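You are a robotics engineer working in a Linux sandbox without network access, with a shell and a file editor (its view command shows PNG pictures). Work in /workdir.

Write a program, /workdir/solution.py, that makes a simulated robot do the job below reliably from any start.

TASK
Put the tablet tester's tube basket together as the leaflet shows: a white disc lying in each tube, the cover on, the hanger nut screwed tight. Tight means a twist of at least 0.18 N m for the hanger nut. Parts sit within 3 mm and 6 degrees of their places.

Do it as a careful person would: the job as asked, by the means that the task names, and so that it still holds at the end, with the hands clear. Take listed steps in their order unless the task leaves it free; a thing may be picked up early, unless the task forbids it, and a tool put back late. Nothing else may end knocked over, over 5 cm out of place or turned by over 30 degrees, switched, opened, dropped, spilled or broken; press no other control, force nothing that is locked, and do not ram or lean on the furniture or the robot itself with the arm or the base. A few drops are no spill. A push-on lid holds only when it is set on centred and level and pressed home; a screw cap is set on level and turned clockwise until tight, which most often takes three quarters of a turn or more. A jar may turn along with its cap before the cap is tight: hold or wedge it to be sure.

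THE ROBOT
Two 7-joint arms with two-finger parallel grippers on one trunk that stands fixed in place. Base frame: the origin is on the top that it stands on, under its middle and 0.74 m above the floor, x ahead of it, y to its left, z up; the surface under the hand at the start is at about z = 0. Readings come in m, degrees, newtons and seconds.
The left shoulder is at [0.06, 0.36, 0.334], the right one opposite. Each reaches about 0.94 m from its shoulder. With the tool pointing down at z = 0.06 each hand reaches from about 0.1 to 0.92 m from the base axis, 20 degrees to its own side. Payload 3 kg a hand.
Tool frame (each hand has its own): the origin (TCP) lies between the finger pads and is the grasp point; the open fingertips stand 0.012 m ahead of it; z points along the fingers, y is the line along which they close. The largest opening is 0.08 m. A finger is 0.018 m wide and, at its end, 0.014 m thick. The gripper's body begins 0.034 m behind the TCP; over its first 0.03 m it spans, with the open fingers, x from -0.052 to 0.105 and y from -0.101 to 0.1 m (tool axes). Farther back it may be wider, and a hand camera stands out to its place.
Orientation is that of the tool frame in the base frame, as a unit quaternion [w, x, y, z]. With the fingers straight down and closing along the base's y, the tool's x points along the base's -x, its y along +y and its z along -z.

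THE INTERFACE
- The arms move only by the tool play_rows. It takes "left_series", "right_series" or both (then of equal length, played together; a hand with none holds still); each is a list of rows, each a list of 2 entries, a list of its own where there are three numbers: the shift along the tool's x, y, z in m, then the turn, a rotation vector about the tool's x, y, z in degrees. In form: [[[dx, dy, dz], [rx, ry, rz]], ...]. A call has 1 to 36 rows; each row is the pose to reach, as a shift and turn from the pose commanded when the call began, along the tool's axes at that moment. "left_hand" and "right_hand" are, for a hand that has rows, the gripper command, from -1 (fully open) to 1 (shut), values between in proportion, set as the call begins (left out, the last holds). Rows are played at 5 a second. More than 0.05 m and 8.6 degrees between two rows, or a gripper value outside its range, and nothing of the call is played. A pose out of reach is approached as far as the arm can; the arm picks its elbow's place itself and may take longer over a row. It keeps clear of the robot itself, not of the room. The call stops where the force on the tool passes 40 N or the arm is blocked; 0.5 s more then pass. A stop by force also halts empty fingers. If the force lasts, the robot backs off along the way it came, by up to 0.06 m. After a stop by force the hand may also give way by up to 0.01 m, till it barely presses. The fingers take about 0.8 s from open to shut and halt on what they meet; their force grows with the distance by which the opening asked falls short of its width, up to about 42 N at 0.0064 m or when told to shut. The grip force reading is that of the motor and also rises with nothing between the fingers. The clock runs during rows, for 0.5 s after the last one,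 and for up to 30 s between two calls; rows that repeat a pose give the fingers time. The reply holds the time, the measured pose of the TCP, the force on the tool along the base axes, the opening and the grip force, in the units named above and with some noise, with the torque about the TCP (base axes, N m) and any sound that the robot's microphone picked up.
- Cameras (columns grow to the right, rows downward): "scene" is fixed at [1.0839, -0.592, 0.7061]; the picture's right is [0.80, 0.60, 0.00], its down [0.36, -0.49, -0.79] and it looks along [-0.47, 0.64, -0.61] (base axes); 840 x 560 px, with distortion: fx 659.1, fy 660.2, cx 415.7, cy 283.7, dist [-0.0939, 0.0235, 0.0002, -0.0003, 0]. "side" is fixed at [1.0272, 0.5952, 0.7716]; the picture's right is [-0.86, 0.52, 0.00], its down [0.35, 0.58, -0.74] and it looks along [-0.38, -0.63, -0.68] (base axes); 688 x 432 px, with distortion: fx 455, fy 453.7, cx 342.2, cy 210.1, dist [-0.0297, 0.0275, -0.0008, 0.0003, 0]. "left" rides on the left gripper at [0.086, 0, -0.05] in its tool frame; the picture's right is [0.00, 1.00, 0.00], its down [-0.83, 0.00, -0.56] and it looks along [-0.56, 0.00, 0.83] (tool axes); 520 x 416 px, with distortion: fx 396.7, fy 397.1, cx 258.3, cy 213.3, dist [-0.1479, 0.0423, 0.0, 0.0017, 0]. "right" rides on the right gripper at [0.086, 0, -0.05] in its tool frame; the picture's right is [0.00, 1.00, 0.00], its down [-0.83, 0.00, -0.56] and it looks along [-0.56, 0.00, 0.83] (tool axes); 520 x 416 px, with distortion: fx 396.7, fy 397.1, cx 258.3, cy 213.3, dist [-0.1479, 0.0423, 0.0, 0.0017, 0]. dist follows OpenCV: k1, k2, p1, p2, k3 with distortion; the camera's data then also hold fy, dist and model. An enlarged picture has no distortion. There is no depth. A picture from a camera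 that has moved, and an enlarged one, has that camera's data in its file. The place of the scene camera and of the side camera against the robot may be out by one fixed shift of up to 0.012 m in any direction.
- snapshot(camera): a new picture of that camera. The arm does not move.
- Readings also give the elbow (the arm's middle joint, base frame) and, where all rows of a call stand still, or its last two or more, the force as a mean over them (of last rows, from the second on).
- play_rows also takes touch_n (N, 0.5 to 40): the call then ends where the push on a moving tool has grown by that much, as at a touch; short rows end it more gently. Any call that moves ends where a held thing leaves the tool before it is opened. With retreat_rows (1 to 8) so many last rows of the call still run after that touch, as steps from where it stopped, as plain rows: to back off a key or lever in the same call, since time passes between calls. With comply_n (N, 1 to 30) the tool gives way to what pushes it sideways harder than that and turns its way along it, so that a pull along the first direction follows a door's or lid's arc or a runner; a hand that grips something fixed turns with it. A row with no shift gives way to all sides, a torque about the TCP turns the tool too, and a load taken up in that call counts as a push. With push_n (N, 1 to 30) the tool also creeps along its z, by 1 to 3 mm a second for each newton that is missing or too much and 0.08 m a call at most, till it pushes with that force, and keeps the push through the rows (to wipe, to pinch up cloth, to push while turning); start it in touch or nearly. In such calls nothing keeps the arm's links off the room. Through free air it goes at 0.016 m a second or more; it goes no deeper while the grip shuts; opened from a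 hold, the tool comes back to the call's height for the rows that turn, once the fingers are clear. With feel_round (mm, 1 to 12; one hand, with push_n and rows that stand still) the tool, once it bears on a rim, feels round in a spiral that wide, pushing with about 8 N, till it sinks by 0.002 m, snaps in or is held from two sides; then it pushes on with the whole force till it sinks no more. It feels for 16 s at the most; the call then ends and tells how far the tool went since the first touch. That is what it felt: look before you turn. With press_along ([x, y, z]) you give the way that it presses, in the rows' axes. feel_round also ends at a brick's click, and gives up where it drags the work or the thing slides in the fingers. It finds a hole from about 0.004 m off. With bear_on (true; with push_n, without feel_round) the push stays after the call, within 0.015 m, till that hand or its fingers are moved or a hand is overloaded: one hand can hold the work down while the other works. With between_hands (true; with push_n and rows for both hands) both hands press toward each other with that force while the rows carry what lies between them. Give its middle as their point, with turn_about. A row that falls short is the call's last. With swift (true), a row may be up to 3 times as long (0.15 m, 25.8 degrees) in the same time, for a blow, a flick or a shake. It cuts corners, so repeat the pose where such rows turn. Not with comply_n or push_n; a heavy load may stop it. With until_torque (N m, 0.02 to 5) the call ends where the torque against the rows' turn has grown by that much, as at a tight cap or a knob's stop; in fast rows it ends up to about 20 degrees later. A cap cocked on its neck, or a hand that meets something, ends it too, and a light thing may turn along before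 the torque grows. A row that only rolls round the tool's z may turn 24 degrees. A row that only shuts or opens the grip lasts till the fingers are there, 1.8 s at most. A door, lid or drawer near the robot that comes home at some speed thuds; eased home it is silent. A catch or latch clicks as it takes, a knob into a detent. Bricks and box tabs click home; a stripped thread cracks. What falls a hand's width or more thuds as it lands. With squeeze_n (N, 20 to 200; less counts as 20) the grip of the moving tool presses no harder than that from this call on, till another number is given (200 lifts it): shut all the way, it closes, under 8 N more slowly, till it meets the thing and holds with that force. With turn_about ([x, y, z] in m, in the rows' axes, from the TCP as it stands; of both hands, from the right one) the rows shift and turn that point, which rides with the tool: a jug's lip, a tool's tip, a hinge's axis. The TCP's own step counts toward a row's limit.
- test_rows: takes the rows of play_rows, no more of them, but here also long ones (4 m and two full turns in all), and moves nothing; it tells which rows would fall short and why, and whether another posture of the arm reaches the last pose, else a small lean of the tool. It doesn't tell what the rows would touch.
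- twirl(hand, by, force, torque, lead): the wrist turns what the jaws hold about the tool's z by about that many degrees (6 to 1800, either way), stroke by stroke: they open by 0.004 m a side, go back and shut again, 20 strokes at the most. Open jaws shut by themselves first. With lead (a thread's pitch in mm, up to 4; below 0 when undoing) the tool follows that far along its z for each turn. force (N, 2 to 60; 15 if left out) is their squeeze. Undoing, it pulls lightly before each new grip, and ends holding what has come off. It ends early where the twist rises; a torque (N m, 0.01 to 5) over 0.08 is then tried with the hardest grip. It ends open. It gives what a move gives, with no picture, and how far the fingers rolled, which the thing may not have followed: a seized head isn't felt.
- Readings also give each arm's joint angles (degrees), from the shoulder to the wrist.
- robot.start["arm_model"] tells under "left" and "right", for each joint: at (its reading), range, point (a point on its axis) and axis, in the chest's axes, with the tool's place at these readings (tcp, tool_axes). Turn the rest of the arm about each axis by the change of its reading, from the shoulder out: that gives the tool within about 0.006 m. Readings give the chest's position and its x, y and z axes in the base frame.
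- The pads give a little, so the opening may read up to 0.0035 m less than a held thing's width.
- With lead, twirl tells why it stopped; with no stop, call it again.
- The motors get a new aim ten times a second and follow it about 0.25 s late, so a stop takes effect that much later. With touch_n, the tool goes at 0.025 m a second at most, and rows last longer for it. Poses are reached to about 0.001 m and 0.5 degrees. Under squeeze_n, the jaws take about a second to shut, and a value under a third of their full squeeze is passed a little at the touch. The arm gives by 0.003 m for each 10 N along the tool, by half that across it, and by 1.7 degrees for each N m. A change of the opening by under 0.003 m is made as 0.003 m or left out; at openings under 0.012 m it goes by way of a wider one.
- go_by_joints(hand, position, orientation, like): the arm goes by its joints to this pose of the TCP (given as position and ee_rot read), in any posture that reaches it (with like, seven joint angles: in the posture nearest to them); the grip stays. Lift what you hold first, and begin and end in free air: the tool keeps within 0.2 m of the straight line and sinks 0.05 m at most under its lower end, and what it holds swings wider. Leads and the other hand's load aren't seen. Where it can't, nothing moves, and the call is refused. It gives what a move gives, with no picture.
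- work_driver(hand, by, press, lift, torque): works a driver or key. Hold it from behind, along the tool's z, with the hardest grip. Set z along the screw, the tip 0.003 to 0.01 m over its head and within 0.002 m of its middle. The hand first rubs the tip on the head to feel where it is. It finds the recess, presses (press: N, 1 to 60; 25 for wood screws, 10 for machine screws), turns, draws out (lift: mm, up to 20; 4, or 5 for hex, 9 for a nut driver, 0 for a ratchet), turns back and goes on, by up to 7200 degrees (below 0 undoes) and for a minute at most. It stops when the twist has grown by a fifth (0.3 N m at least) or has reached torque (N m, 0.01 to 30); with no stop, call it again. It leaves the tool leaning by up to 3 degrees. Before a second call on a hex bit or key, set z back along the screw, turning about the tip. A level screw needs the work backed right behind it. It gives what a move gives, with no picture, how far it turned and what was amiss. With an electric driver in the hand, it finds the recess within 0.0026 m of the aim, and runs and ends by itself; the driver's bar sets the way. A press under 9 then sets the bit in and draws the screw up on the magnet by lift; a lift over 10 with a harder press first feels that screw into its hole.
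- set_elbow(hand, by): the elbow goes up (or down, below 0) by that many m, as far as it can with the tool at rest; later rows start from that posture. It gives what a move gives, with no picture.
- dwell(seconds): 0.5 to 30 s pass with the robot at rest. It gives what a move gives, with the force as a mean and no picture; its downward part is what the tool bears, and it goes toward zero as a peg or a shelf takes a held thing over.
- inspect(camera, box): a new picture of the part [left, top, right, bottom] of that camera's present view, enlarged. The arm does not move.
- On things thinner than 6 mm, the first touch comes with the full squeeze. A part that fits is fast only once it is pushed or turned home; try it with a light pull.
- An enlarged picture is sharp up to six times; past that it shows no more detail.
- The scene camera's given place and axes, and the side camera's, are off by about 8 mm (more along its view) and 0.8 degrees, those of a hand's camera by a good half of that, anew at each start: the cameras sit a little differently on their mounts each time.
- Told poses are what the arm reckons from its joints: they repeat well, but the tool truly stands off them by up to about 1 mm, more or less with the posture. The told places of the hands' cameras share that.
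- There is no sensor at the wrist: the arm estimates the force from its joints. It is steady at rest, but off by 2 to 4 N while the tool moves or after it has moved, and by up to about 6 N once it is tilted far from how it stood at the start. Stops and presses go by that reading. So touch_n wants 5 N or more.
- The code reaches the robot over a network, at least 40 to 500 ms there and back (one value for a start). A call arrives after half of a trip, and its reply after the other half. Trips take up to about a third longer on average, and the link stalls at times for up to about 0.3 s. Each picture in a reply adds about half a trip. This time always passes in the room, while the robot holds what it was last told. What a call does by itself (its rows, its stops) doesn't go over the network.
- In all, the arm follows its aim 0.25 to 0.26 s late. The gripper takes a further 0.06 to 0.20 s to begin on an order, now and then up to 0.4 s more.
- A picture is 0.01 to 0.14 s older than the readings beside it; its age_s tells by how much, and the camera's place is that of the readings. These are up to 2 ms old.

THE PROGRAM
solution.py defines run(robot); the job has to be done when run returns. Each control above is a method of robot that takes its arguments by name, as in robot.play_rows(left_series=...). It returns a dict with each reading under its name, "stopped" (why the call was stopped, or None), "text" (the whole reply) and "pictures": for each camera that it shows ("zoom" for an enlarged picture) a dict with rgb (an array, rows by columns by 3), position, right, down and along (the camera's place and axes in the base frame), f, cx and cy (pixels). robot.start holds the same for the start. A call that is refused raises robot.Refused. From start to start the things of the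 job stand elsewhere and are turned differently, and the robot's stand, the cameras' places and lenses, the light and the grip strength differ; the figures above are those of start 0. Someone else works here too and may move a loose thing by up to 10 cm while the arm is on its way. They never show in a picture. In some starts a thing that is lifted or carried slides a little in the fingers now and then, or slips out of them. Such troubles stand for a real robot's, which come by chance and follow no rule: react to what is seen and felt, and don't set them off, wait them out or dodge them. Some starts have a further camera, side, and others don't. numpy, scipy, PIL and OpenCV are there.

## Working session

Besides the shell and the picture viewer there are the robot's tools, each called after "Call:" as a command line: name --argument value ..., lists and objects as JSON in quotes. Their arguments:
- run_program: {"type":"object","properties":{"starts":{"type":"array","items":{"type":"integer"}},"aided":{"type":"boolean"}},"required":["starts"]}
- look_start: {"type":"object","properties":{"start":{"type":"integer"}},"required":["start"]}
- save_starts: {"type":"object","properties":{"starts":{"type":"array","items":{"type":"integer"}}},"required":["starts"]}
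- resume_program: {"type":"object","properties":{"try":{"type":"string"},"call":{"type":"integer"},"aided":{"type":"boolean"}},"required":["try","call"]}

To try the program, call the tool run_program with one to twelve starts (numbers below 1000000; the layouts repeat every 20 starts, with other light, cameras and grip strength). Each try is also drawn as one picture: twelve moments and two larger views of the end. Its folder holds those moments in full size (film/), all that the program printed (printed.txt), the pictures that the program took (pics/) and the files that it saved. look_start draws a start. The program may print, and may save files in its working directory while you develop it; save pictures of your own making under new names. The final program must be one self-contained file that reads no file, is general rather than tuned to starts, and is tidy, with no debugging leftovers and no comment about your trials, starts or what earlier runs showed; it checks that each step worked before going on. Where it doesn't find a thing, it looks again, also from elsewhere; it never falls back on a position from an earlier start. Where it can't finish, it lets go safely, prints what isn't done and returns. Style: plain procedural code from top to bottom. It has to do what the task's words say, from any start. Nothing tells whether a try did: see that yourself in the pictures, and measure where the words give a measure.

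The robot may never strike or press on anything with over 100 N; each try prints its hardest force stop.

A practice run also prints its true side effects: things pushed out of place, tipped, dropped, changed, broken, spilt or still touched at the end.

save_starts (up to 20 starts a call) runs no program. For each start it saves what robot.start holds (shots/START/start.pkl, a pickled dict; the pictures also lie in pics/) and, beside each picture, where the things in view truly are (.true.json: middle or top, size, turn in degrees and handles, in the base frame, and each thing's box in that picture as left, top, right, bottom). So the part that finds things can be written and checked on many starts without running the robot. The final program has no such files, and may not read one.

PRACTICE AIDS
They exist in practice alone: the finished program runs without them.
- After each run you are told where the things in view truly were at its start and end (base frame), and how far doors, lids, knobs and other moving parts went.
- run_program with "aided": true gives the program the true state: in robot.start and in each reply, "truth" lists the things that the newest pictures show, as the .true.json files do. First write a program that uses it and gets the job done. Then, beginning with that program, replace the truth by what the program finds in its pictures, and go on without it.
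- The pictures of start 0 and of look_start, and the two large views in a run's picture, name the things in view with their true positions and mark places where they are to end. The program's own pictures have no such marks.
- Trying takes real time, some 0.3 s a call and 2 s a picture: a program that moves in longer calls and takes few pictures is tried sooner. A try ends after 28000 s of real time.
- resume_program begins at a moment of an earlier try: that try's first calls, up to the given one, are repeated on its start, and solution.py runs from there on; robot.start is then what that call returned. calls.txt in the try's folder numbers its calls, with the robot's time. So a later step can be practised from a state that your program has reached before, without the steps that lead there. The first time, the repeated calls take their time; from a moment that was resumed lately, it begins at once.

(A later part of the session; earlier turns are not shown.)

```bash
cd /workdir && cat src/20_fit.py src/40_arm.py
```

```text
# ---------------------------------------------------------------- pictures

def axes_of(picture):
    u, _, vt = np.linalg.svd(np.c_[picture["right"], picture["down"], picture["along"]])
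    return u @ vt


def make_view(hand, picture):
    """A picture with the told poses of the tool and its camera. The camera's axes are told more finely than the tool's."""
    tool = S["tool"][hand] = frame(S["tool"][hand][:3, 3], axes_of(picture) @ S["mount"][hand][:3, :3].T)
    return dict(hand=hand, rgb=picture["rgb"], tool=tool, told=tool @ S["mount"][hand], opening=opening_of(hand),
                focal=np.array([picture["f"], picture.get("fy", picture["f"])]),
                centre=np.array([picture["cx"], picture["cy"]]), dist=np.array(picture.get("dist", np.zeros(5))))


def camera_of(view):
    return view["told"] @ S["mount error"][view["hand"]]


def project(view, points, camera=None):
    """Pixels and depths of points given in the base frame."""
    camera = camera_of(view) if camera is None else camera
    local = (points - camera[:3, 3]) @ camera[:3, :3]
    depth = np.maximum(local[..., 2], 1e-3)
    x, y = local[..., 0] / depth, local[..., 1] / depth
    k1, k2, p1, p2, _ = view["dist"]
    r2 = np.minimum(x * x + y * y, 1.5)
    gain = 1 + k1 * r2 + k2 * r2 * r2
    bent = np.stack([x * gain + 2 * p1 * x * y + p2 * (r2 + 2 * x * x),
                     y * gain + p1 * (r2 + 2 * y * y) + 2 * p2 * x * y], axis=-1)
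    return bent * view["focal"] + view["centre"], depth


def in_picture(view, pixels, margin=2):
    rows, columns = view["rgb"].shape[:2]
    return ((pixels[..., 0] > margin) & (pixels[..., 0] < columns - 1 - margin)
            & (pixels[..., 1] > margin) & (pixels[..., 1] < rows - 1 - margin))


def sample(image, pixels):
    """The image's values at the pixels, whatever the shape of their array."""
    flat = pixels.reshape(-1, 2).astype(np.float32)
    count = len(flat)
    flat = np.concatenate([flat, np.zeros((-count % 512, 2), np.float32)]).reshape(-1, 512, 2)
    values = cv2.remap(image, flat, None, cv2.INTER_LINEAR, borderMode=cv2.BORDER_REPLICATE)
    return values.reshape((-1,) + image.shape[2:])[:count].reshape(pixels.shape[:-1] + image.shape[2:])


def colours_of(view):
    """The picture without its colour cast, scaled so that the bare table comes out near 1 in each channel."""
    return view["rgb"].astype(np.float32) / S["white"][view["hand"]].astype(np.float32)


def edge_image(view, blur, brass):
    """Brightness and two colour differences. For brass, whose glints mislead, only how yellow the picture is."""
    if view.get("edge style") != (blur, brass):
        layers = cv2.transform(colours_of(view), np.float32([[0.33, 0.34, 0.33], [1, -1, 0], [-0.5, -0.5, 1]]))
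        if brass:
            layers = cv2.merge([np.clip(-layers[..., 2] / (2 * layers[..., 0] + 0.1), -0.05, 0.17)] * 3)
        view["edges"], view["edge style"] = cv2.GaussianBlur(layers, (0, 0), blur), (blur, brass)
    return view["edges"]


def behind_fingers(view, points):
    """Which points the fingers hide, or nearly hide, from the camera."""
    to_tool = invert(view["tool"])
    eye, ends = carry(to_tool, camera_of(view)[:3, 3]), carry(to_tool, points)
    way = ends - eye
    way[np.abs(way) < 1e-9] = 1e-9
    hidden = np.zeros(len(points), bool)
    for side in (-1.0, 1.0):
        sides = np.sort(side * (view["opening"] / 2 + np.array([-1.0, 22.0]) * MM))
        a = (np.array([-10.5 * MM, sides[0], -40.0 * MM]) - eye) / way
        b = (np.array([10.5 * MM, sides[1], 12.0 * MM]) - eye) / way
        enter, leave = np.minimum(a, b).max(axis=1), np.maximum(a, b).min(axis=1)
        hidden |= (enter < leave) & (enter < 1.01) & (leave > 0)
    return hidden


# ---------------------------------------------------------------- fitting models to edges

def edge_shows(rule, rise, facing):
    """Whether a circular edge shows, from the view's parts along the axis (rise) and the outward radius (facing)."""
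    above, below, near, far = rise > 0.08, rise < -0.08, facing > 0.04, facing < -0.04
    return {"top": above, "underside": below, "top rim": above | near, "foot rim": below | near,
            "top outline": (rise > 0) != (facing > 0), "foot outline": (rise < 0) != (facing > 0),
            "far top": above & (facing < 0.04), "near top": above & near, "near foot": above & near,
            "near lip": above & (facing > -0.02), "far foot": above & far}[rule]


def hidden_by(solids, points, eye):
    """Which points lie behind one of the solids, all given in one part's frame."""
    way = eye - points
    way[np.abs(way[:, 2]) < 1e-9, 2] = 1e-9
    start = 0.7 * MM / np.linalg.norm(way, axis=1)
    hidden = np.zeros(len(points), bool)
    for x, y, z0, z1, r, holes, hole_r in solids:
        a, b = (z0 - points[:, 2]) / way[:, 2], (z1 - points[:, 2]) / way[:, 2]
        enter, leave = np.maximum(np.minimum(a, b), start), np.minimum(np.maximum(a, b), 1.0)
        flat = points[:, :2] - [x, y]
        nearest = -(flat * way[:, :2]).sum(axis=1) / np.maximum((way[:, :2] ** 2).sum(axis=1), 1e-12)
        for t in (enter, leave, np.minimum(np.maximum(nearest, enter), leave)):
            spot = flat + t[:, None] * way[:, :2]
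            inside = (enter < leave) & ((spot ** 2).sum(axis=1) < r * r)
            for hole in holes:
                inside &= ((spot - hole[:2]) ** 2).sum(axis=1) > hole_r ** 2
            hidden |= inside
    return hidden


def outline(model, eye, spacing):
    """Points and tangents of the edges that show from the eye, all in the part's frame."""
    points, tangents = [np.zeros((0, 3))], [np.zeros((0, 3))]
    for x, y, z, r, rule in model["circles"]:
        count = int(np.clip(2 * np.pi * r / spacing, 10, 90))
        outward = heading(360.0 * (np.arange(count) + 0.3) / count)
        spots = outward * r + [x, y, z]
        sight = unit(eye - spots)
        shows = edge_shows(rule, sight[:, 2], (sight * outward).sum(axis=1))
        along = np.cross(UP, outward)
        if rule.endswith("outline"):
            across = unit(np.cross(along, sight))
            bulge = outward + (UP if rule == "top outline" else -UP)
            spots = spots + ROUNDING * across * np.sign((across * bulge).sum(axis=1, keepdims=True))
        points.append(spots[shows])
        tangents.append(along[shows])
    for x, y, z0, z1, r in model["pillars"]:
        distance = np.hypot(eye[0] - x, eye[1] - y)
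        if distance < 1.5 * r:
            continue
        count = int(np.clip((z1 - z0) * distance / norm(eye - [x, y, z1]) / spacing, 1, 40))
        heights = z0 + (z1 - z0) * (np.arange(count) + 0.5) / count
        for side in (-1, 1):
            spot = r * heading(bearing(eye - [x, y, 0]) + side * np.degrees(np.arccos(r / distance))) + [x, y, 0]
            points.append(spot + heights[:, None] * UP)
            tangents.append(np.tile(side * UP, (count, 1)))
    points, tangents = np.concatenate(points), np.concatenate(tangents)
    shows = ~hidden_by(model["solids"], points, eye)
    if model.get("brass"):
        shows &= ~hidden_by(model["solids"], points, 2 * points - eye)
    return points[shows], tangents[shows]


def edges_in_view(model, pose, view, spacing, screens=()):
    """The outline's points that the picture can show, and their tangents, in the part's frame."""
    eye = camera_of(view)[:3, 3]
    points, tangents = outline(model, carry(invert(pose), eye), spacing)
    places = carry(pose, points)
    shows = in_picture(view, project(view, places)[0], 4) & ~behind_fingers(view, places)
    for solids, screen_pose in screens:
        to_screen = invert(screen_pose)
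        shows &= ~hidden_by(solids, carry(to_screen, places), carry(to_screen, eye))
    return points[shows], tangents[shows]


def find_edges(view, image, places, tangents, reach):
    """Search across each edge point. Gives the offset of the picture's edge (m, across the line of sight), the
    direction of that offset in the base frame, and the edge's contrast."""
    camera = camera_of(view)
    pixels, depth = project(view, places, camera)
    along = unit(project(view, places + 1e-4 * tangents, camera)[0] - pixels)
    across = np.c_[along[:, 1], -along[:, 0]]
    slope = np.stack([((project(view, places + 1e-4 * axis, camera)[0] - pixels) * across).sum(axis=1) / 1e-4
                      for axis in np.eye(3)], axis=1)
    scale = np.linalg.norm(slope, axis=1)
    span = max(reach * float(np.median(scale)), 1.5)
    step = max(0.5, span / 12)
    offsets = step * np.arange(-int(span / step) - 2, int(span / step) + 3)
    grid = (pixels[:, None, None] + offsets[None, :, None, None] * across[:, None, None]
            + np.array([-1.5, 0.0, 1.5])[None, None, :, None] * along[:, None, None])
    profile = sample(image, grid).mean(axis=2)
    contrast = np.linalg.norm(profile[:, 2:] - profile[:, :-2], axis=2) / (2 * step)
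    offsets = offsets[1:-1]
    peak = (contrast[:, 1:-1] >= contrast[:, :-2]) & (contrast[:, 1:-1] >= contrast[:, 2:])
    merit = peak * np.sqrt(contrast[:, 1:-1]) * np.exp(-0.7 * (offsets[1:-1] / span) ** 2)
    best, rows = merit.argmax(axis=1) + 1, np.arange(len(places))
    a, b, c = contrast[rows, best - 1], contrast[rows, best], contrast[rows, best + 1]
    found = offsets[best] + step * np.clip(0.5 * (a - c) / np.minimum(a - 2 * b + c, -1e-9), -1, 1)
    return found / scale, slope / scale[:, None], b * peak[rows, best - 1]


def edge_rows(model, pose, view, reach, screens=()):
    """One view's say on a pose: the edges' offsets, how each changes with a nudge of the part, their weights, and how
    far from the model each may lie and still count as borne out."""
    pixel = norm(camera_of(view)[:3, 3] - pose[:3, 3]) / view["focal"][0]
    points, tangents = edges_in_view(model, pose, view, max(1.2 * MM, 3 * pixel), screens)
    if len(points) < 6:
        return np.zeros(0), np.zeros((0, 6)), np.zeros(0), np.zeros(0)
    blur = round(float(np.clip(0.25 * reach / pixel, 0.9, 2.5)) * 2) / 2
    image, places = edge_image(view, blur, model.get("brass", False)), carry(pose, points)
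    offset, direction, contrast = find_edges(view, image, places, tangents @ pose[:3, :3].T, reach)
    weight = contrast ** 2 / (contrast ** 2 + (0.012 / blur ** 0.5) ** 2)
    change = np.c_[direction, np.cross(places - pose[:3, 3], direction)]
    return offset, change, weight, np.full(len(offset), 0.75 * max(reach, 0.9 * pixel))


def robust_step(offset, change, weight, leeway, belief, drift):
    """The step that best explains the offsets, with little regard for those that disagree with the rest.
    Also gives the share of the edges that agree with it."""
    step, spread = np.zeros(len(drift)), 0.6 * leeway
    for width in (2.0, 1.0, 0.7, 0.7):
        w = weight / (1 + ((offset - change @ step) / (width * spread)) ** 2) ** 2 / (3 * spread) ** 2
        step = np.linalg.solve(change.T @ (w[:, None] * change) + belief, change.T @ (w * offset) - belief @ drift)
    return step, float(np.mean(weight * (np.abs(offset - change @ step) < leeway)))


def stiffness(xy=1.0, z=1.0, tilt=1000.0, spin=1000.0):
    """The inverse variances of a pose that is expected to within these metres and degrees."""
    return np.diag(1.0 / np.array([xy, xy, z, np.radians(tilt), np.radians(tilt), np.radians(spin)]) ** 2)


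def fit(model, pose, views, reach, prior, screens=(), finest=0.35 * MM):
    """Fit the model's edges to the views, starting from a pose that is right to within reach.
    Gives the pose and the share of its edges that the pictures bear out."""
    start, support = pose, 0.0
    reaches = [reach]
    while reaches[-1] > finest:
        reaches.append(max(finest, reaches[-1] * 0.6))
    for reach in [reach] + reaches + [reaches[-1]]:
        rows = [np.concatenate(part) for part in zip(*(edge_rows(model, pose, view, reach, screens) for view in views))]
        if len(rows[0]) < 8:
            return pose, 0.0
        step, support = robust_step(*rows, prior, difference(pose, start))
        pose = nudged(pose, step)
    return pose, support


# ---------------------------------------------------------------- the arms: reach, room and moves

TIP = 12.0 * MM          # how far the fingertips stand ahead of the TCP
TRAVEL = 0.145           # what travels at this height clears everything on the mat
ARM_GIVE = 0.3 * MM      # along the tool, for each newton
FINGERS_DOWN = np.diag([-1.0, 1.0, -1.0])


def posture(yaw, pitch=0.0, roll=0.0):
    """The tool's orientation. A pitch above zero leans it so that the camera is on the upper side."""
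    return Rotation.from_euler("ZYX", [yaw, pitch, roll], degrees=True).as_matrix() @ FINGERS_DOWN


def azimuth(hand, place):
    return bearing(place - S["arm"][hand]["point"][0])


def angles_of(hand, tool):
    """Yaw, pitch and roll of a tool pose, with the yaw counted the way that the wrist can turn."""
    yaw, pitch, roll = Rotation.from_matrix(tool[:3, :3] @ FINGERS_DOWN).as_euler("ZYX", degrees=True)
    middle = azimuth(hand, tool[:3, 3]) - 45.0 * SIDE[hand]
    return np.array([middle + wrap(yaw - middle), pitch, roll])


def arm_chain(hand, joints):
    """The tool's pose, and a point on each joint's axis with that axis, at these joint angles."""
    arm, moved, points, axes = S["arm"][hand], np.eye(4), [], []
    for point, axis, angle in zip(arm["point"], arm["axis"], np.radians(joints - arm["at"])):
        points.append(carry(moved, point))
        axes.append(moved[:3, :3] @ axis)
        step = cv2.Rodrigues(axis * angle)[0]
        moved = moved @ frame(point - step @ point, step)
    return moved @ arm["tool"], np.array(points), np.array(axes)


def solve_arm(hand, tool):
    """Joint angles and joint places for a tool pose, or None where the arm would come near a limit."""
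    swivel = -SIDE[hand] * azimuth(hand, tool[:3, 3])
    joints = np.array([swivel, 15.0, 0.0, 105.0, 0.0, 65.0, swivel + SIDE[hand] * angles_of(hand, tool)[0]])
    for _ in range(25):
        reached, points, axes = arm_chain(hand, joints)
        miss = np.r_[tool[:3, 3] - reached[:3, 3], 0.3 * cv2.Rodrigues(tool[:3, :3] @ reached[:3, :3].T)[0].ravel()]
        if norm(miss) < 1.0 * MM:
            low, high = [-120, -60, -90, 34, -100, -15, -195], [120, 85, 90, 165, 100, 160, 105]
            return (joints, points) if np.all((joints > low) & (joints < high)) else None
        change = np.c_[np.cross(axes, reached[:3, 3] - points), 0.3 * axes].T * [1, 1, 0.3, 1, 1, 1, 1]
        step = np.degrees(change.T @ np.linalg.solve(change @ change.T + 2e-4 * np.eye(6), miss))
        joints = joints + step * [1, 1, 0.3, 1, 1, 1, 1] * min(1.0, 25.0 / np.abs(step).max())
    return None


def block(xs, ys, zs, spacing):
    """Points on the faces of a box, all given in mm."""
    lines = [np.linspace(a, b, int(np.ceil((b - a) / spacing)) + 1) for a, b in (xs, ys, zs)]
    points = np.stack(np.meshgrid(*lines), axis=-1).reshape(-1, 3)
    return points[((points == points.min(axis=0)) | (points == points.max(axis=0))).any(axis=1)] * MM


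PAD = block((-9, 9), (0, 14), (-6, 12), 3.6)
FINGER = np.concatenate([block((-10, 10), (0, 14 + 0.65 * min(17, -6 - z)), (z, z), 5) for z in (-12, -18, -24, -30)])
PALM = np.concatenate(
    [block((-19, 19), (-101, 101), (-50, -34), 9), block((-31, 31), (-101, 101), (-105, -58), 13),
     block((-52, -28), (-18, 18), (-86, -49), 9), block((30, 85), (-12, 12), (-90, -72), 12),
     block((-13, 13), (-16, 16), (-13, 13), 9) @ turn([0, 1, 0], -34.0).T + np.array([96.5, 0, -67]) * MM]
    + [50 * MM * heading(20.0 * np.arange(18)) - z * UP for z in np.arange(0.11, 0.27, 0.02)])


def hand_points(opening):
    """Points on the hand in its tool frame, and the gap that each is to keep from other things."""
    finger = np.concatenate([PAD, FINGER]) + [0.0, opening / 2, 0.0]
    gaps = np.r_[np.full(len(PAD), 0.8 * MM), np.full(len(FINGER), 2.0 * MM)]
    return np.concatenate([finger, finger * [1, -1, 1], PALM]), np.r_[gaps, gaps, np.full(len(PALM), 5.0 * MM)]


def part_points(kind):
    """Points on a part's surface, in its own frame."""
    radius, height = MODELS[kind]["radius"], MODELS[kind]["height"]
    rims = {"nut": [(radius, 0.0), (radius, 14 * MM), (9 * MM, 35 * MM), (2 * MM, height)],
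            "plate": [(radius, 0.0), (radius, 6 * MM), (11 * MM, height)],
            "cover": [(radius, 0.0), (9 * MM, height)]}.get(kind, [(radius, z) for z in np.linspace(0, height, 5)])
    return np.concatenate([r * heading(15.0 * np.arange(24)) + z * UP for r, z in rims])


def bulk_of(kind):
    """Cylinders (radius, foot, top) that enclose a part."""
    radius, height = MODELS[kind]["radius"], MODELS[kind]["height"]
    return {"plate": [(radius, 0.0, 6 * MM), (11 * MM, 0.0, height)], "cover": [(radius, 0.0, 2 * MM), (9 * MM, 0.0, height)],
            "nut": [(radius, 0.0, 14 * MM), (9.5 * MM, 0.0, height)]}.get(kind, [(radius, 0.0, height)])


def obstacles(but=None, basket=True):
    """The cylinders (pose, radius, foot, top) to keep clear of: pegs, loose parts and the basket."""
    found = [(frame(peg), 10 * MM, 0.0, MAT_TOP + 11 * MM) for peg in S["pegs"]]
    found += [(part["pose"], *size) for part in S["parts"] if part is not but for size in bulk_of(part["kind"])]
    if basket and "basket" in S:
        top = 86 * MM if has("tube") else 56 * MM if has("plate") else 14 * MM
        middle = (13 * MM, 149 * MM) if S["nut tried"] else (11 * MM if has("plate") else 8 * MM, 109 * MM)
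        found += [(S["basket"], 48 * MM, 0.0, top), (S["basket"], middle[0], 0.0, middle[1])]
        found += [(S["basket"] @ frame(rod), 6 * MM, 0.0, 66 * MM) for rod in RODS]
    return found


def outside(*excess):
    """The distance from a solid, given how far points lie beyond each of its bounds."""
    excess = np.stack(excess)
    return np.linalg.norm(np.maximum(excess, 0.0), axis=0) + np.minimum(excess.max(axis=0), 0.0)


def room_at(points, cylinders, floor=True):
    """How far each point is from the table, the mat, the leaflet and the cylinders."""
    width, height, lean = LEAFLET
    board = carry(invert(S["leaflet"] @ frame([0, 0, 0], turn([0, 1, 0], -lean))), points)
    room = outside(board[:, 0] - 2 * MM, np.abs(board[:, 1]) - width / 2 - 5 * MM, board[:, 2] - height - 15 * MM)
    if floor:
        room = np.minimum(np.minimum(room, points[:, 2]), outside(beyond_mat(points), points[:, 2] - MAT_TOP))
    low, high = points.min(axis=0) - 0.13, points.max(axis=0) + 0.13
    for pose, radius, foot, top in cylinders:
        if np.all((pose[:3, 3] > low) & (pose[:3, 3] < high)):
            local = (points - pose[:3, 3]) @ pose[:3, :3]
            height = np.abs(local[:, 2] - (foot + top) / 2) - (top - foot) / 2
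            room = np.minimum(room, outside(np.hypot(local[:, 0], local[:, 1]) - radius, height))
    return room


def hand_room(tool, opening, cylinders):
    """The room that the pads have to spare, and the room that the rest of the hand has."""
    points, gaps = hand_points(opening)
    spare = room_at(carry(tool, points), cylinders) - gaps
    return float(spare[gaps < MM].min()), float(spare[gaps > MM].min())


def arm_fits(hand, tool):
    """Whether the arm reaches a tool pose, with its wrist and forearm clear of the things on the table."""
    solved = solve_arm(hand, tool)
    if solved is None:
        return False
    elbow, wrist = solved[1][3], solved[1][4]
    links = np.concatenate([np.linspace(elbow, wrist, 8), np.linspace(wrist, carry(tool, -0.207 * UP), 3)])
    return room_at(links, obstacles()).min() > 0.085


def path_between(hand, start, end, pace=1.0):
    """Poses along the straight way between two tool poses, easing in and out; pace 1 is the arm's usual speed."""
    a, b = angles_of(hand, start), angles_of(hand, end)
    count = int(max(1, np.ceil(max(norm(end[:3, 3] - start[:3, 3]) / 0.032, norm(b - a) / 6.0) / pace)))
    shares = np.linspace(0.0, 1.0, count + 1)[1:]
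    shares = 0.45 * shares + 0.55 * shares ** 2 * (3 - 2 * shares)
    return [frame(start[:3, 3] + s * (end[:3, 3] - start[:3, 3]), posture(*(a + s * (b - a)))) for s in shares]


def note(reading):
    """Keep a reply's readings."""
    S["now"] = reading
    for hand in HANDS:
        w, x, y, z = reading[hand + "_ee_rot"]
        S["tool"][hand] = frame(reading[hand + "_position"], Rotation.from_quat([x, y, z, w]).as_matrix())
    return reading


def opening_of(hand):
    return float(S["now"][hand + "_grip_width"])


def play(hand, poses, **options):
    """Play tool poses as rows. Gives the reason for a stop, or None.
    Rows count from the commanded pose, which isn't told, and the tool comes to rest a little off it each time. So the
    commanded pose is reckoned along, and drawn part of the way towards each reading."""
    while poses:
        count = len(poses) if len(poses) <= 36 else 28
        steps = [invert(S["aim"][hand]) @ pose for pose in poses[:count]]
        rows = [[step[:3, 3].tolist(), Rotation.from_matrix(step[:3, :3]).as_rotvec(degrees=True).tolist()]
                for step in steps]
        stopped = note(S["robot"].play_rows(**{hand + "_series": rows}, **options))["stopped"]
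        miss = difference(S["tool"][hand], poses[count - 1])
        arrived = not stopped and norm(miss[:3]) < 2.5 * MM and norm(miss[3:]) < 0.02
        S["aim"][hand] = nudged(poses[count - 1], 0.35 * miss) if arrived else S["tool"][hand]
        if stopped:
            log("stopped", hand, stopped[:130], S["now"][hand + "_ft_force"])  # dev
            return stopped
        poses = poses[count:]
    return None


def move(hand, *tools, pace=1.0, **options):
    """Go through these tool poses in straight lines, and come to rest at the last."""
    poses, start = [], S["aim"][hand]
    for tool in tools:
        poses += path_between(hand, start, tool, pace) + [tool]
        start = tool
    stopped = play(hand, poses, **options)
    miss = difference(S["tool"][hand], tools[-1])
    if stopped or norm(miss[:3]) > 6 * MM or norm(miss[3:]) > 0.05:
        log("MISS", miss * [1e3, 1e3, 1e3, 57.3, 57.3, 57.3], S["now"][hand + "_joint angles"])  # dev
        raise Trouble(f"the {hand} arm {'was stopped' if stopped else 'fell short'} on its way")


def lower(hand, tool, force=7.0):
    """Go slowly to a tool pose below, but no farther than the first touch. Gives how much higher the tool stays."""
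    play(hand, path_between(hand, S["aim"][hand], tool, 0.3) + [tool], touch_n=force)
    return S["tool"][hand][2, 3] - tool[2, 3]


def set_fingers(hand, opening, **options):
    command = float(np.clip(1.0 - opening / 0.04, -1.0, 1.0))
    play(hand, [S["aim"][hand]] * 2, **{hand + "_hand": command}, **options)


def moving_points(hand):
    """Points on the hand and on what it holds, in its tool frame."""
    points = hand_points(opening_of(hand))[0][::3]
    held = S["held"][hand]
    return points if held is None else np.concatenate([points, carry(held["in hand"], part_points(held["kind"]))])


def lifted(hand, tool, height):
    """The tool pose, raised until nothing of the hand or its load is lower than the height."""
    return shifted(tool, max(0.0, height - carry(tool, moving_points(hand))[:, 2].min()) * UP)


def route(hand, end):
    """Waypoints to a tool pose that lead up, across in free air and down, or None."""
    start, points = S["aim"][hand], moving_points(hand)
    for height, via_x in ((TRAVEL, None), (TRAVEL + 0.02, 0.53), (TRAVEL + 0.06, None), (0.24, 0.53), (0.32, 0.56)):
        up, over = lifted(hand, start, height), lifted(hand, end, height)
        ways = [up, over]
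        if via_x:
            yaw, y = (angles_of(hand, up)[0] + angles_of(hand, over)[0]) / 2, (up[1, 3] + over[1, 3]) / 2
            ways.insert(1, lifted(hand, frame([via_x, y, 0.0], posture(yaw)), height))
        across = [pose for a, b in zip(ways, ways[1:]) for pose in path_between(hand, a, b)]
        if (all(room_at(carry(pose, points), obstacles()).min() > 12 * MM for pose in across)
                and all(arm_fits(hand, pose) for pose in across[::-2])):
            ways = [start] + ways + [end]
            return [b for a, b in zip(ways, ways[1:]) if norm(difference(a, b)) > 1e-4] or [end]
    return None


def park(hand):
    """Take a hand out to its own side, clear of the work."""
    if S["tool"][hand][1, 3] * SIDE[hand] < 0.56 or S["tool"][hand][2, 3] < 0.28:
        travel(hand, frame([0.40, 0.60 * SIDE[hand], 0.32], posture(0.0)), alone=False)


def travel(hand, end, alone=True, **options):
    """Go to a tool pose by way of free air, with the other hand out of the way."""
    if alone:
        park(HANDS[hand == "left"])
    ways = route(hand, end)
    if ways is None:
        raise Trouble(f"the {hand} arm has no clear way")
    move(hand, *ways, pace=1.0 if S["held"][hand] is None else 0.8, **options)
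```

```bash
cd /workdir && cat src/50_look.py src/60_handle.py
```

```text
# ---------------------------------------------------------------- looking

def snapshot(hand):
    return keep(make_view(hand, S["robot"].snapshot(camera=hand)["pictures"][hand]))


def look_at(hand, points, margin=8 * MM):
    """An enlarged picture that takes in these points."""
    whole = dict(S["whole view"][hand], told=S["tool"][hand] @ S["mount"][hand])
    size = np.array(whole["rgb"].shape[1::-1], float)
    pixels, depth = project(whole, np.reshape(points, (-1, 3)))
    pad = (margin * whole["focal"][0] / depth)[:, None]
    low, high = np.clip((pixels - pad).min(axis=0), 0, size), np.clip((pixels + pad).max(axis=0), 0, size)
    half = size / 2 * np.clip(((high - low) / size).max(), 0.17, 1.0)
    middle = np.clip((low + high) / 2, half, size - half)
    reply = S["robot"].inspect(camera=hand, box=[int(edge) for edge in np.r_[middle - half, middle + half]])
    return keep(make_view(hand, reply["pictures"]["zoom"]))


def viewpoint(hand, place, yaw, pitch, distance, ahead=0.0):
    """The tool pose that has the place at a distance from the camera, so many degrees above the picture's middle."""
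    camera = frame([0, 0, 0], posture(yaw, pitch)) @ S["mount"][hand]
    sight = turn(camera[:3, 0], ahead) @ camera[:3, 2]
    return frame(place - distance * sight - camera[:3, 3], posture(yaw, pitch))


def clear_view(hand, tool, place, but=None):
    """Whether the hand can be at this pose and see the place from there."""
    eye = (tool @ S["mount"][hand])[:3, 3]
    sight = np.linspace(place + 0.025 * unit(eye - place), eye, 24)
    return (min(hand_room(tool, opening_of(hand), obstacles())) > 0.02 and arm_fits(hand, tool)
            and room_at(sight, obstacles(but, basket=but is not None), floor=False).min() > 8 * MM)


def views_round(hand, place, points, count, but=None, distance=0.24):
    """Enlarged pictures of the points from as many sides, well apart."""
    views, sights = [], []
    for _ in range(count):
        options = []
        for yaw in range(-180, 180, 20):
            for pitch in (0.0, 15.0, 30.0):
                tool = lifted(hand, viewpoint(hand, place, yaw, pitch, distance, 4.0), TRAVEL)
                sight = (tool @ S["mount"][hand])[:3, 3] - place
                apart = min([angle_between(sight, other) for other in sights] + [38.0])
                effort = abs(angles_of(hand, tool)[0] - angles_of(hand, S["tool"][hand])[0])
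                options.append((effort / 12 + pitch / 5 - apart, tool, sight))
        options.sort(key=lambda option: option[0])
        tool, sight = next(((tool, sight) for _, tool, sight in options if clear_view(hand, tool, place, but)), (None, None))
        if tool is None:
            raise Trouble(f"the {hand} hand finds nowhere to look from")
        travel(hand, tool)
        views.append(look_at(hand, points))
        sights.append(sight)
    return views


def survey_views(shift):
    """Pictures of the whole table from above, by each hand on its own side."""
    views = []
    for hand in sorted(HANDS, key=lambda hand: S["tool"][hand][1, 3] * SIDE[hand]):
        for x, y, pitch in ((0.43, 0.07, 34), (0.43, 0.23, 34), (0.43, 0.39, 34), (0.63, 0.39, 20), (0.62, 0.23, 20), (0.60, 0.07, 18)):
            eye = np.array([x + shift[0], (y + shift[1]) * SIDE[hand], 0.42])
            tool = frame(eye - posture(0.0, pitch) @ S["mount"][hand][:3, 3], posture(0.0, pitch))
            travel(hand, tool, **({} if S["held"][hand] else {hand + "_hand": -1.0}))
            views.append(snapshot(hand))
    return views


def calibrate(hand):
    """Learn how the hand's camera sits on its mount, from views of the base. Gives whether the base was there."""
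    points = carry(S["basket"], np.r_[56 * MM * heading(45.0 * np.arange(8)), [0.115 * UP]])
    middle = carry(S["basket"], 0.03 * UP)
    views = views_round(hand, middle, points, 4, distance=0.27)
    for yaw, pitch in ((0.0, 30.0), (0.0, 15.0)):
        tool = viewpoint(hand, middle, yaw, pitch, 0.38, -6.0)
        if clear_view(hand, tool, middle):
            travel(hand, tool)
            views.append(look_at(hand, points))
            break
    results, before = [], S["mount error"][hand]
    for spin in (0.0, 60.0):
        pose = resting("base", S["basket"][:3, 3]) @ frame([0, 0, 0], turn(UP, bearing(S["basket"][:3, 0]) + spin))
        S["mount error"][hand] = before
        pose, support = fit_mount(MODELS["base"], pose, views, 5 * MM, stiffness(0.02, 0.003, 0.15, 3.0))
        results.append((support, pose, S["mount error"][hand]))
    support, pose, error = max(results, key=lambda result: result[0])
    log("calibrate", hand, [r[0] for r in results], pose[:3, 3] * 1e3, bearing(pose[:3, 0]), difference(error, np.eye(4)) * [1e3, 1e3, 1e3, 57.3, 57.3, 57.3])  # dev
    S["mount error"][hand] = error if support > 0.68 else before
    if support > 0.68:
        S["basket"] = pose
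        S["calibrated"].add(hand)
    return support > 0.68


# ---------------------------------------------------------------- taking parts up and standing them upright

# The width that the fingers close on, the height of the top of that stretch, and how far down it they reach.
GRIPS = {kind: np.array(sizes) * MM for kind, sizes in dict(
    spacer=(16.0, 36.0, 12.0), plate=(22.0, 20.0, 8.5), tube=(25.8, 77.5, 7.0), disc=(20.7, 9.5, 5.5),
    cover=(18.0, 14.5, 9.0), nut=(25.8, 14.0, 12.0)).items()}
# The tilt at which a part may be let go and still comes to stand.
RIGHTS_ITSELF = {"tube": 1.0, "spacer": 6.0, "disc": 38.0, "nut": 26.0, "plate": 10.0, "cover": 10.0}
SQUEEZE, HARD_SQUEEZE = 25.0, 40.0


def other_end_up(kind, pose):
    return pose @ frame(MODELS[kind]["height"] * UP, turn([1, 0, 0], 180.0))


def measure(hand, part):
    """Find a part's pose exactly, from two sides."""
    kind, model, middle = part["kind"], MODELS[part["kind"]], middle_of(part["kind"], part["pose"])
    views = views_round(hand, middle, carry(part["pose"], part_points(kind)), 2, but=part)
    poses = [part["pose"]]
    if kind == "plate":
        poses.append(part["pose"] @ frame([0, 0, 0], turn(UP, 60.0)))
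    else:
        poses += resting_poses(kind, middle)
    pose = best_fit(model, poses, views, 3.5 * MM, stiffness(5 * MM, 1.5 * MM, 8.0, 8.0), 0.45 * MM)[0]
    if pose[2, 2] < 0 and kind in ("disc", "spacer", "tube"):
        pose = other_end_up(kind, pose)
    if tilt_of(pose) < 4.0 and abs(pose[2, 3] - ground(pose[:3, 3])) < 2.5 * MM:
        pose = fit(model, level(pose, ground(pose[:3, 3])), views, 1.0 * MM, stiffness(3 * MM, 0.6 * MM, 0.1, 3.0))[0]
    support = np.mean([fit(model, pose, [view], 0.8 * MM, stiffness(0.6 * MM, 0.4 * MM, 0.5, 1.0))[1] for view in views])
    log("measure", hand, kind, support, pose[:3, 3] * 1e3, "tilt", tilt_of(pose), "moved", (middle_of(kind, pose) - middle) * 1e3, against(kind, pose))  # dev
    if support < 0.6:
        S["mistaken"].append((kind, middle))
        raise Trouble(f"the {kind} is not where it was seen")
    part["pose"] = pose


def endwise(in_hand):
    """Whether the fingers close on a part's two ends."""
    return abs(in_hand[1, 2]) > 0.7


def width_of(kind, in_hand):
    return MODELS[kind]["height"] if endwise(in_hand) else GRIPS[kind][0]


def backed(tool, distance):
    return tool @ frame([0.0, 0.0, -distance])


def in_sight(hand, tool, part):
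    """Whether the camera has a free view of a part from a little above this grip."""
    eye, middle = (backed(tool, 0.025) @ S["mount"][hand])[:3, 3], middle_of(part["kind"], part["pose"])
    sight = np.linspace(middle + 0.012 * unit(eye - middle), eye, 24)
    return room_at(sight, obstacles(but=part), floor=False).min() > 8 * MM


def grip_room(hand, part, tool):
    """The opening with which the fingers can reach round a part here, and a score for the room left; or None."""
    cylinders = obstacles(but=part)
    if part["kind"] in ("plate", "cover"):
        cylinders.append((part["pose"], *bulk_of(part["kind"])[0]))
    for extra in (14 * MM, 8 * MM):
        opening = width_of(part["kind"], invert(tool) @ part["pose"]) + extra
        pads, rest = np.min([hand_room(backed(tool, back), opening, cylinders) for back in (0.0, 0.012, 0.03)], axis=0)
        if min(pads, rest) > 0:
            hover = backed(tool, 0.03)
            reached = arm_fits(hand, tool) and arm_fits(hand, hover) and arm_fits(hand, lifted(hand, hover, TRAVEL + 0.07))
            score = (min(pads, 3 * MM) * 3 + min(rest, 12 * MM) + extra / 2) / MM + 5.0 * in_sight(hand, tool, part)
            return (opening, score) if reached else None
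    return None


def effort_to(hand, tool):
    """A small cost for turning the wrist far, or towards the end of its range."""
    yaw = angles_of(hand, tool)[0]
    middle = azimuth(hand, tool[:3, 3]) - 45.0 * SIDE[hand]
    return abs(yaw - angles_of(hand, S["tool"][hand])[0]) / 60 + (abs(yaw - middle) / 70) ** 2


def grip_from_above(hand, part):
    """The best grip along the part's axis, which serves to put it in its place: (tool pose, opening) or None."""
    _, top, depth = GRIPS[part["kind"]]
    pose, options = part["pose"], []
    if tilt_of(pose) > 50.0:
        return None
    for yaw in range(-180, 180, 15):
        tool = frame(carry(pose, (top - depth + TIP) * UP), swing(UP, pose[:3, 2]) @ posture(yaw))
        room = grip_room(hand, part, tool)
        if room:
            options.append((effort_to(hand, tool) - room[1], tool, room[0]))
    return min(options, key=lambda option: option[0])[1:] if options else None


def set_down_pose(kind, in_hand, place, yaw, pitch, gap=0.0):
    """The tool pose at which a held part is over the place, with its lowest point so far above the mat."""
    turned = frame([0, 0, 0], posture(yaw, pitch)) @ in_hand
    lowest = carry(turned, part_points(kind))[:, 2].min()
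    return frame(np.r_[place[:2] - middle_of(kind, turned)[:2], MAT_TOP + gap - lowest], posture(yaw, pitch))


def righting(kind, in_hand):
    """The pitch and the gap at which a part held from the side is best let go, and a cost for that; or None."""
    if endwise(in_hand):
        return None
    upright = -np.degrees(np.arctan2(-in_hand[0, 2], -in_hand[2, 2]))
    points, gaps = hand_points(GRIPS[kind][0] + 10 * MM)
    options = []
    for tilt in np.arange(0.0, RIGHTS_ITSELF[kind] + 0.1, 2.0):
        pitch = upright - np.sign(upright) * tilt
        heights = carry(set_down_pose(kind, in_hand, np.zeros(3), 0.0, pitch), points)[:, 2]
        gap = max(0.0, (MAT_TOP + gaps + 0.3 * MM - heights).max())
        if abs(pitch) < 66.0 and gap < (3 * MM if kind == "disc" else 0.5 * MM):
            options.append((tilt / RIGHTS_ITSELF[kind] * 10 + 2 * gap / MM + max(0.0, abs(pitch) - 45) / 4, pitch, gap))
    return min(options) if options else None


def stands(part):
    return tilt_of(part["pose"]) <= 20.0


def approaches(part):
    """The ways to put the pads on a part: its pose, the tool's orientation, the height of a spot on the part's axis,
    and where that spot lies across and along the pads (mm)."""
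    kind, pose = part["kind"], part["pose"]
    if stands(part):
        _, top, depth = GRIPS[kind]
        for yaw in range(-180, 180, 15):
            for pitch in (0, -15, 15, -24, 30, 42):
                yield pose, swing(UP, pose[:3, 2]) @ posture(yaw, pitch), top - depth, -5 * np.sign(pitch), TIP / MM
        return
    if kind in ("nut", "spacer", "disc") and tilt_of(pose) > 80.0:
        for yaw in bearing(pose[:3, 2]) + np.array([90.0, -90.0]):
            for pitch in (0, -15, 15, 30):
                yield pose, posture(yaw, pitch), MODELS[kind]["height"] / 2, 0, 7
    heights = {"tube": (0.066, 0.058), "spacer": (0.028,), "disc": (4.75 * MM,), "nut": (7 * MM,)}.get(kind, ())
    for pose in [pose] + ([] if kind == "nut" else [other_end_up(kind, pose)]):
        for yaw in bearing(pose[:3, 2]) + np.array([0.0, 180.0]):
            for pitch in (-24, -16, -8, 0, 10, 20, 30, 38, 45):
                for height in heights:
                    for across, along in ((0, 4), (0, 7), (-4, 5), (4, 5), (-5, 8), (5, 8), (0, 9.5), (0, 11)):
                        yield pose, posture(yaw, pitch), height, across, along


def grips_to_move(hand, part):
    """Grips with which a part can be moved, best first: (tool pose, opening, pose in hand, righting or None)."""
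    options = []
    for pose, rotation, height, across, along in approaches(part):
        tool = frame(carry(pose, height * UP) - rotation @ [across * MM, 0.0, along * MM], rotation)
        in_hand = invert(tool) @ pose
        room = grip_room(hand, part, tool) if in_hand[2, 2] < 0.2 or part["kind"] == "nut" else None
        if room:
            way, lean = righting(part["kind"], in_hand), abs(angles_of(hand, tool)[1])
            cost = (way[0] if way else 100 + lean + 30 * endwise(in_hand)) + stands(part) * lean / 3
            cost += (abs(across) + along - room[1]) / 2
            options.append((cost + effort_to(hand, tool), (tool, room[0], in_hand, way)))
    return [grip for _, grip in sorted(options, key=lambda option: option[0])]


def from_basket(place):
    return np.linalg.norm(place[..., :2] - S["basket"][:2, 3], axis=-1)


def free_places(hand, but):
    """Places on the mat with room all round, the handiest first."""
    pose, half = S["mat"]
    places = carry(pose, [[x, y, 0.0] for x in np.arange(0.04 - half[0], half[0] - 0.035, 0.025)
                          for y in np.arange(0.04 - half[1], half[1] - 0.035, 0.03)])
    low = room_at(places + 5 * MM * UP, obstacles(but), floor=False)
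    high = room_at(places + 0.06 * UP, obstacles(but), floor=False)
    cost = (np.linalg.norm(places[:, :2] - [0.56, 0.22 * SIDE[hand]], axis=1) - 3 * np.minimum(low, 0.05)
            - 2 * np.minimum(high, 0.11))
    return [places[k] for k in np.argsort(cost) if low[k] > 0.028 and from_basket(places[k]) > 0.15]


def plan_set_down(hand, part, in_hand, pitch, gap, then=lambda part: True):
    """A tool pose at which to let go of a part on a free place, or None. The part as it would be there has to
    satisfy the test."""
    kind, cylinders = part["kind"], obstacles(but=part)
    open_hand = hand_points(width_of(kind, in_hand) + 12 * MM)[0][::2]
    for place in free_places(hand, part)[:40]:
        tools = [set_down_pose(kind, in_hand, place, yaw, pitch, gap) for yaw in range(-180, 180, 20)]
        for tool in sorted(tools, key=lambda tool: effort_to(hand, tool)):
            ways = (tool, backed(tool, 0.04), shifted(tool, 0.15 * UP))
            points = np.concatenate([carry(way, open_hand) for way in ways[:2]])
            if (room_at(points, cylinders, floor=False).min() > 12 * MM and all(arm_fits(hand, way) for way in ways)
                    and room_at(carry(tool @ in_hand, part_points(kind)), cylinders, floor=False).min() > 12 * MM
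                    and then(dict(part, pose=tool @ in_hand))):
                return tool
    return None


def grips(hand):
    """Whether the fingers stand as wide as the part that they should hold."""
    held = S["held"][hand]
    return abs(opening_of(hand) - width_of(held["kind"], held["in hand"]) + 1.0 * MM) < 3.0 * MM


def check_grip(hand):
    if not grips(hand):
        raise Trouble(f"the {S['held'][hand]['kind']} is not in the fingers")


def close_on(hand, kind, pose, squeeze=SQUEEZE):
    set_fingers(hand, 0.0, squeeze_n=squeeze)
    in_hand = invert(S["tool"][hand]) @ pose
    middle = carry(in_hand, MODELS[kind]["height"] / 2 * UP) if endwise(in_hand) else middle_of(kind, in_hand)
    in_hand[1, 3] -= middle[1]
    S["held"][hand] = {"kind": kind, "in hand": in_hand, "as gripped": in_hand, "pitch": angles_of(hand, S["tool"][hand])[1]}
    log("gripped", opening_of(hand) * 1e3, S["now"][hand + "_finger_force"], "in hand", in_hand[:3, 3] * 1e3, in_hand[:3, 2])  # dev
    check_grip(hand)


def take(hand, part, tool, opening):
    """Grip a part, after a last look from just above it, and lift it."""
    kind, pose = part["kind"], part["pose"]
    clear = TIP + 10 * MM - carry(invert(tool) @ pose, part_points(kind))[:, 2].min()
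    back = float(np.clip(clear, 0.02, 0.045))
    travel(hand, backed(tool, back), **{hand + "_hand": 1.0 - opening / 0.04})
    view = look_at(hand, carry(pose, part_points(kind)))
    seen, support = fit(MODELS[kind], pose, [view], 2.5 * MM, stiffness(2 * MM, 0.3 * MM, 0.2, 1.0))
    shift = middle_of(kind, seen) - middle_of(kind, pose)
    log("take", hand, kind, support, "shift", shift * 1e3, "angles", angles_of(hand, tool), "open", opening * 1e3)  # dev
    if support < 0.4 or norm(shift) > 4 * MM:
        if in_sight(hand, tool, part):
            raise Trouble(f"the {kind} is no longer where it was")
        seen, shift = pose, np.zeros(3)
    tool = shifted(tool, shift)
    if norm(shift) > 0.7 * MM:
        move(hand, backed(tool, back))
    move(hand, tool, pace=0.4, touch_n=8.0)
    S["parts"] = [other for other in S["parts"] if other is not part]
    close_on(hand, kind, seen)
    move(hand, shifted(S["aim"][hand], 0.03 * UP), pace=0.4)
    check_grip(hand)


def see_held(hand, view):
    """Find how the part now sits in the fingers. It may have slid along the pads, or swung between them."""
    check_grip(hand)
    held, tool = S["held"][hand], view["tool"]
    kind, expected = held["kind"], tool @ held["as gripped"]
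    axes = np.kron(np.eye(2), tool[:3, :3])
    prior = axes @ np.diag(np.r_[1.0 * MM, 0.7 * MM, 1.0 * MM, np.radians([0.7, 1.5, 1.0])] ** -2) @ axes.T
    pose, support = fit(MODELS[kind], expected, [view], 2.0 * MM, prior)
    if support < 0.75 or norm(difference(pose, expected)[:3]) > 2.0 * MM:
        pivot = frame(6 * MM * UP)
        slides = [pivot @ frame([x * MM, 0.0, z * MM], turn([0, 1, 0], swung)) @ invert(pivot)
                  for x in (-3, 0, 3) for z in (-2, 1, 4, 7) for swung in (0, -4, 4, -9, 9, -16, 16)]
        slid, backing = best_fit(MODELS[kind], [tool @ slide @ held["as gripped"] for slide in slides], [view],
                                 2.0 * MM, prior / 4, 0.35 * MM)
        log("slid?", kind, support, backing, (axes.T @ difference(slid, expected)) * [1e3, 1e3, 1e3, 57.3, 57.3, 57.3])  # dev
        if backing > support + 0.08:
            pose, support, held["as gripped"] = slid, backing, invert(tool) @ slid
    log("held", kind, support, "change", (axes.T @ difference(pose, expected)) * [1e3, 1e3, 1e3, 57.3, 57.3, 57.3])  # dev
    if support < 0.4:
        raise Trouble(f"the {kind} can't be made out in the fingers")
    held["in hand"] = invert(tool) @ pose


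def held_points(hand):
    held = S["held"][hand]
    return carry(S["tool"][hand] @ held["in hand"], part_points(held["kind"]))


def let_go(hand, extra=10 * MM):
    """Open the fingers and draw them back."""
    set_fingers(hand, opening_of(hand) + extra)
    S["held"][hand] = None
    move(hand, backed(S["aim"][hand], 0.035), pace=0.4)


def set_down(hand, tool, gap):
    """Put the held part on the mat at this tool pose. Gives the pose in which it was let go."""
    held = S["held"][hand]
    place, (yaw, pitch, _) = middle_of(held["kind"], tool @ held["in hand"]), angles_of(hand, tool)
    travel(hand, shifted(tool, 0.02 * UP))
    see_held(hand, look_at(hand, held_points(hand)))
    tool = set_down_pose(held["kind"], held["in hand"], place, yaw, pitch, gap)
    lower(hand, tool, 6.0)
    pose = S["tool"][hand] @ held["in hand"]
    let_go(hand)
    return pose


def stand_aside(hand, part):
    """Stand a part upright on a free place of the mat; or, where the hand can't get at it the right way for that, lay
    it down where it can. Gives whether it was moved."""
    kind, ways = part["kind"], grips_to_move(hand, part)
    for tool, opening, in_hand, way in [grip for grip in ways if grip[3]][:4] + [grip for grip in ways if not grip[3]][:2]:
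        if way:
            pitch, gap, then = way[1], way[2], lambda there: True
        else:
            pitch, gap = angles_of(hand, tool)[1], 0.0
            then = lambda there: any(grip[3] for grip in grips_to_move(hand, there))
        S["parts"] = [other for other in S["parts"] if other is not part]
        down = plan_set_down(hand, part, in_hand, pitch, gap, then)
        S["parts"].append(part)
        if down is not None:
            log("stand aside", hand, kind, len(ways), "way", way, "in hand", in_hand[:3, 3] * 1e3, "down", down[:3, 3] * 1e3, angles_of(hand, down))  # dev
            take(hand, part, tool, opening)
            pose = set_down(hand, down, gap)
            part["pose"] = resting(kind, middle_of(kind, pose)) if way else pose
            S["parts"].append(part)
            return True
    return False


def put_down(hand):
    """Get rid of what a hand holds: stand it on a free place of the mat."""
    held = S["held"][hand]
    part = dict(kind=held["kind"], support=1.0)
    way = righting(held["kind"], held["in hand"])
    pitch, gap = way[1:] if way else (held["pitch"], 0.0)
    tool = plan_set_down(hand, part, held["in hand"], pitch, gap)
    if tool is None:
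        raise Trouble(f"there is nowhere to put the {held['kind']} down")
    S["parts"].append(dict(part, pose=set_down(hand, tool, gap)))


def hands_for(part):
    return HANDS if part["pose"][1, 3] > 0 else HANDS[::-1]


def within_grasp(part):
    """Whether a hand can get at a part as it lies."""
    return any(grip_from_above(hand, part) for hand in hands_for(part)) or any(
        grips_to_move(hand, part) for hand in hands_for(part))


def set_aside(part):
    """Move a part, which has been measured, to a free place; or else a neighbour that keeps the hands from it."""
    if any(stand_aside(hand, part) for hand in hands_for(part)):
        return
    distance = lambda other: norm(middle_of(other["kind"], other["pose"]) - middle_of(part["kind"], part["pose"]))
    neighbours = sorted([other for other in S["parts"] if other is not part and distance(other) < 0.16], key=distance)
    helpful, parts = [], S["parts"]
    for other in neighbours:
        S["parts"] = [one for one in parts if one is not other]
        helpful.append(within_grasp(part))
    S["parts"] = [part]
    hopeless = not within_grasp(part)
    S["parts"] = parts
    for _, other in [] if hopeless else sorted(zip(helpful, neighbours), key=lambda pair: not pair[0]):
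        if within_grasp(other):
            measure(hands_for(other)[0], other)
            if any(stand_aside(hand, other) for hand in hands_for(other)):
                return
    raise Trouble(f"no hand can get at the {part['kind']}")


def fetch(part):
    """Get a part into a hand, gripped along its axis. Gives the hand."""
    for _ in range(6):
        measure(hands_for(part)[0], part)
        for hand in hands_for(part):
            grip = grip_from_above(hand, part)
            if grip:
                take(hand, part, *grip)
                return hand
        set_aside(part)
    raise Trouble(f"the {part['kind']} can't be taken up")


def hemmed_in(part):
    """Whether the basket, once it has its full height, may keep the hands from a part."""
    near = 0.19 if not stands(part) else 0.0 if part["kind"] in ("plate", "tube") else 0.11
    return part["kind"] != "plate" and from_basket(middle_of(part["kind"], part["pose"])) < near


def clear_round_basket():
    """Move away what lies too near the basket, while it is still low."""
    for _ in range(12):
        near = [part for part in S["parts"] if hemmed_in(part) and part["support"] > 0.5]
        part = next((part for part in near if within_grasp(part)), near[0] if near else None)
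        if part is None:
            return
        measure(hands_for(part)[0], part)
        set_aside(part)
```

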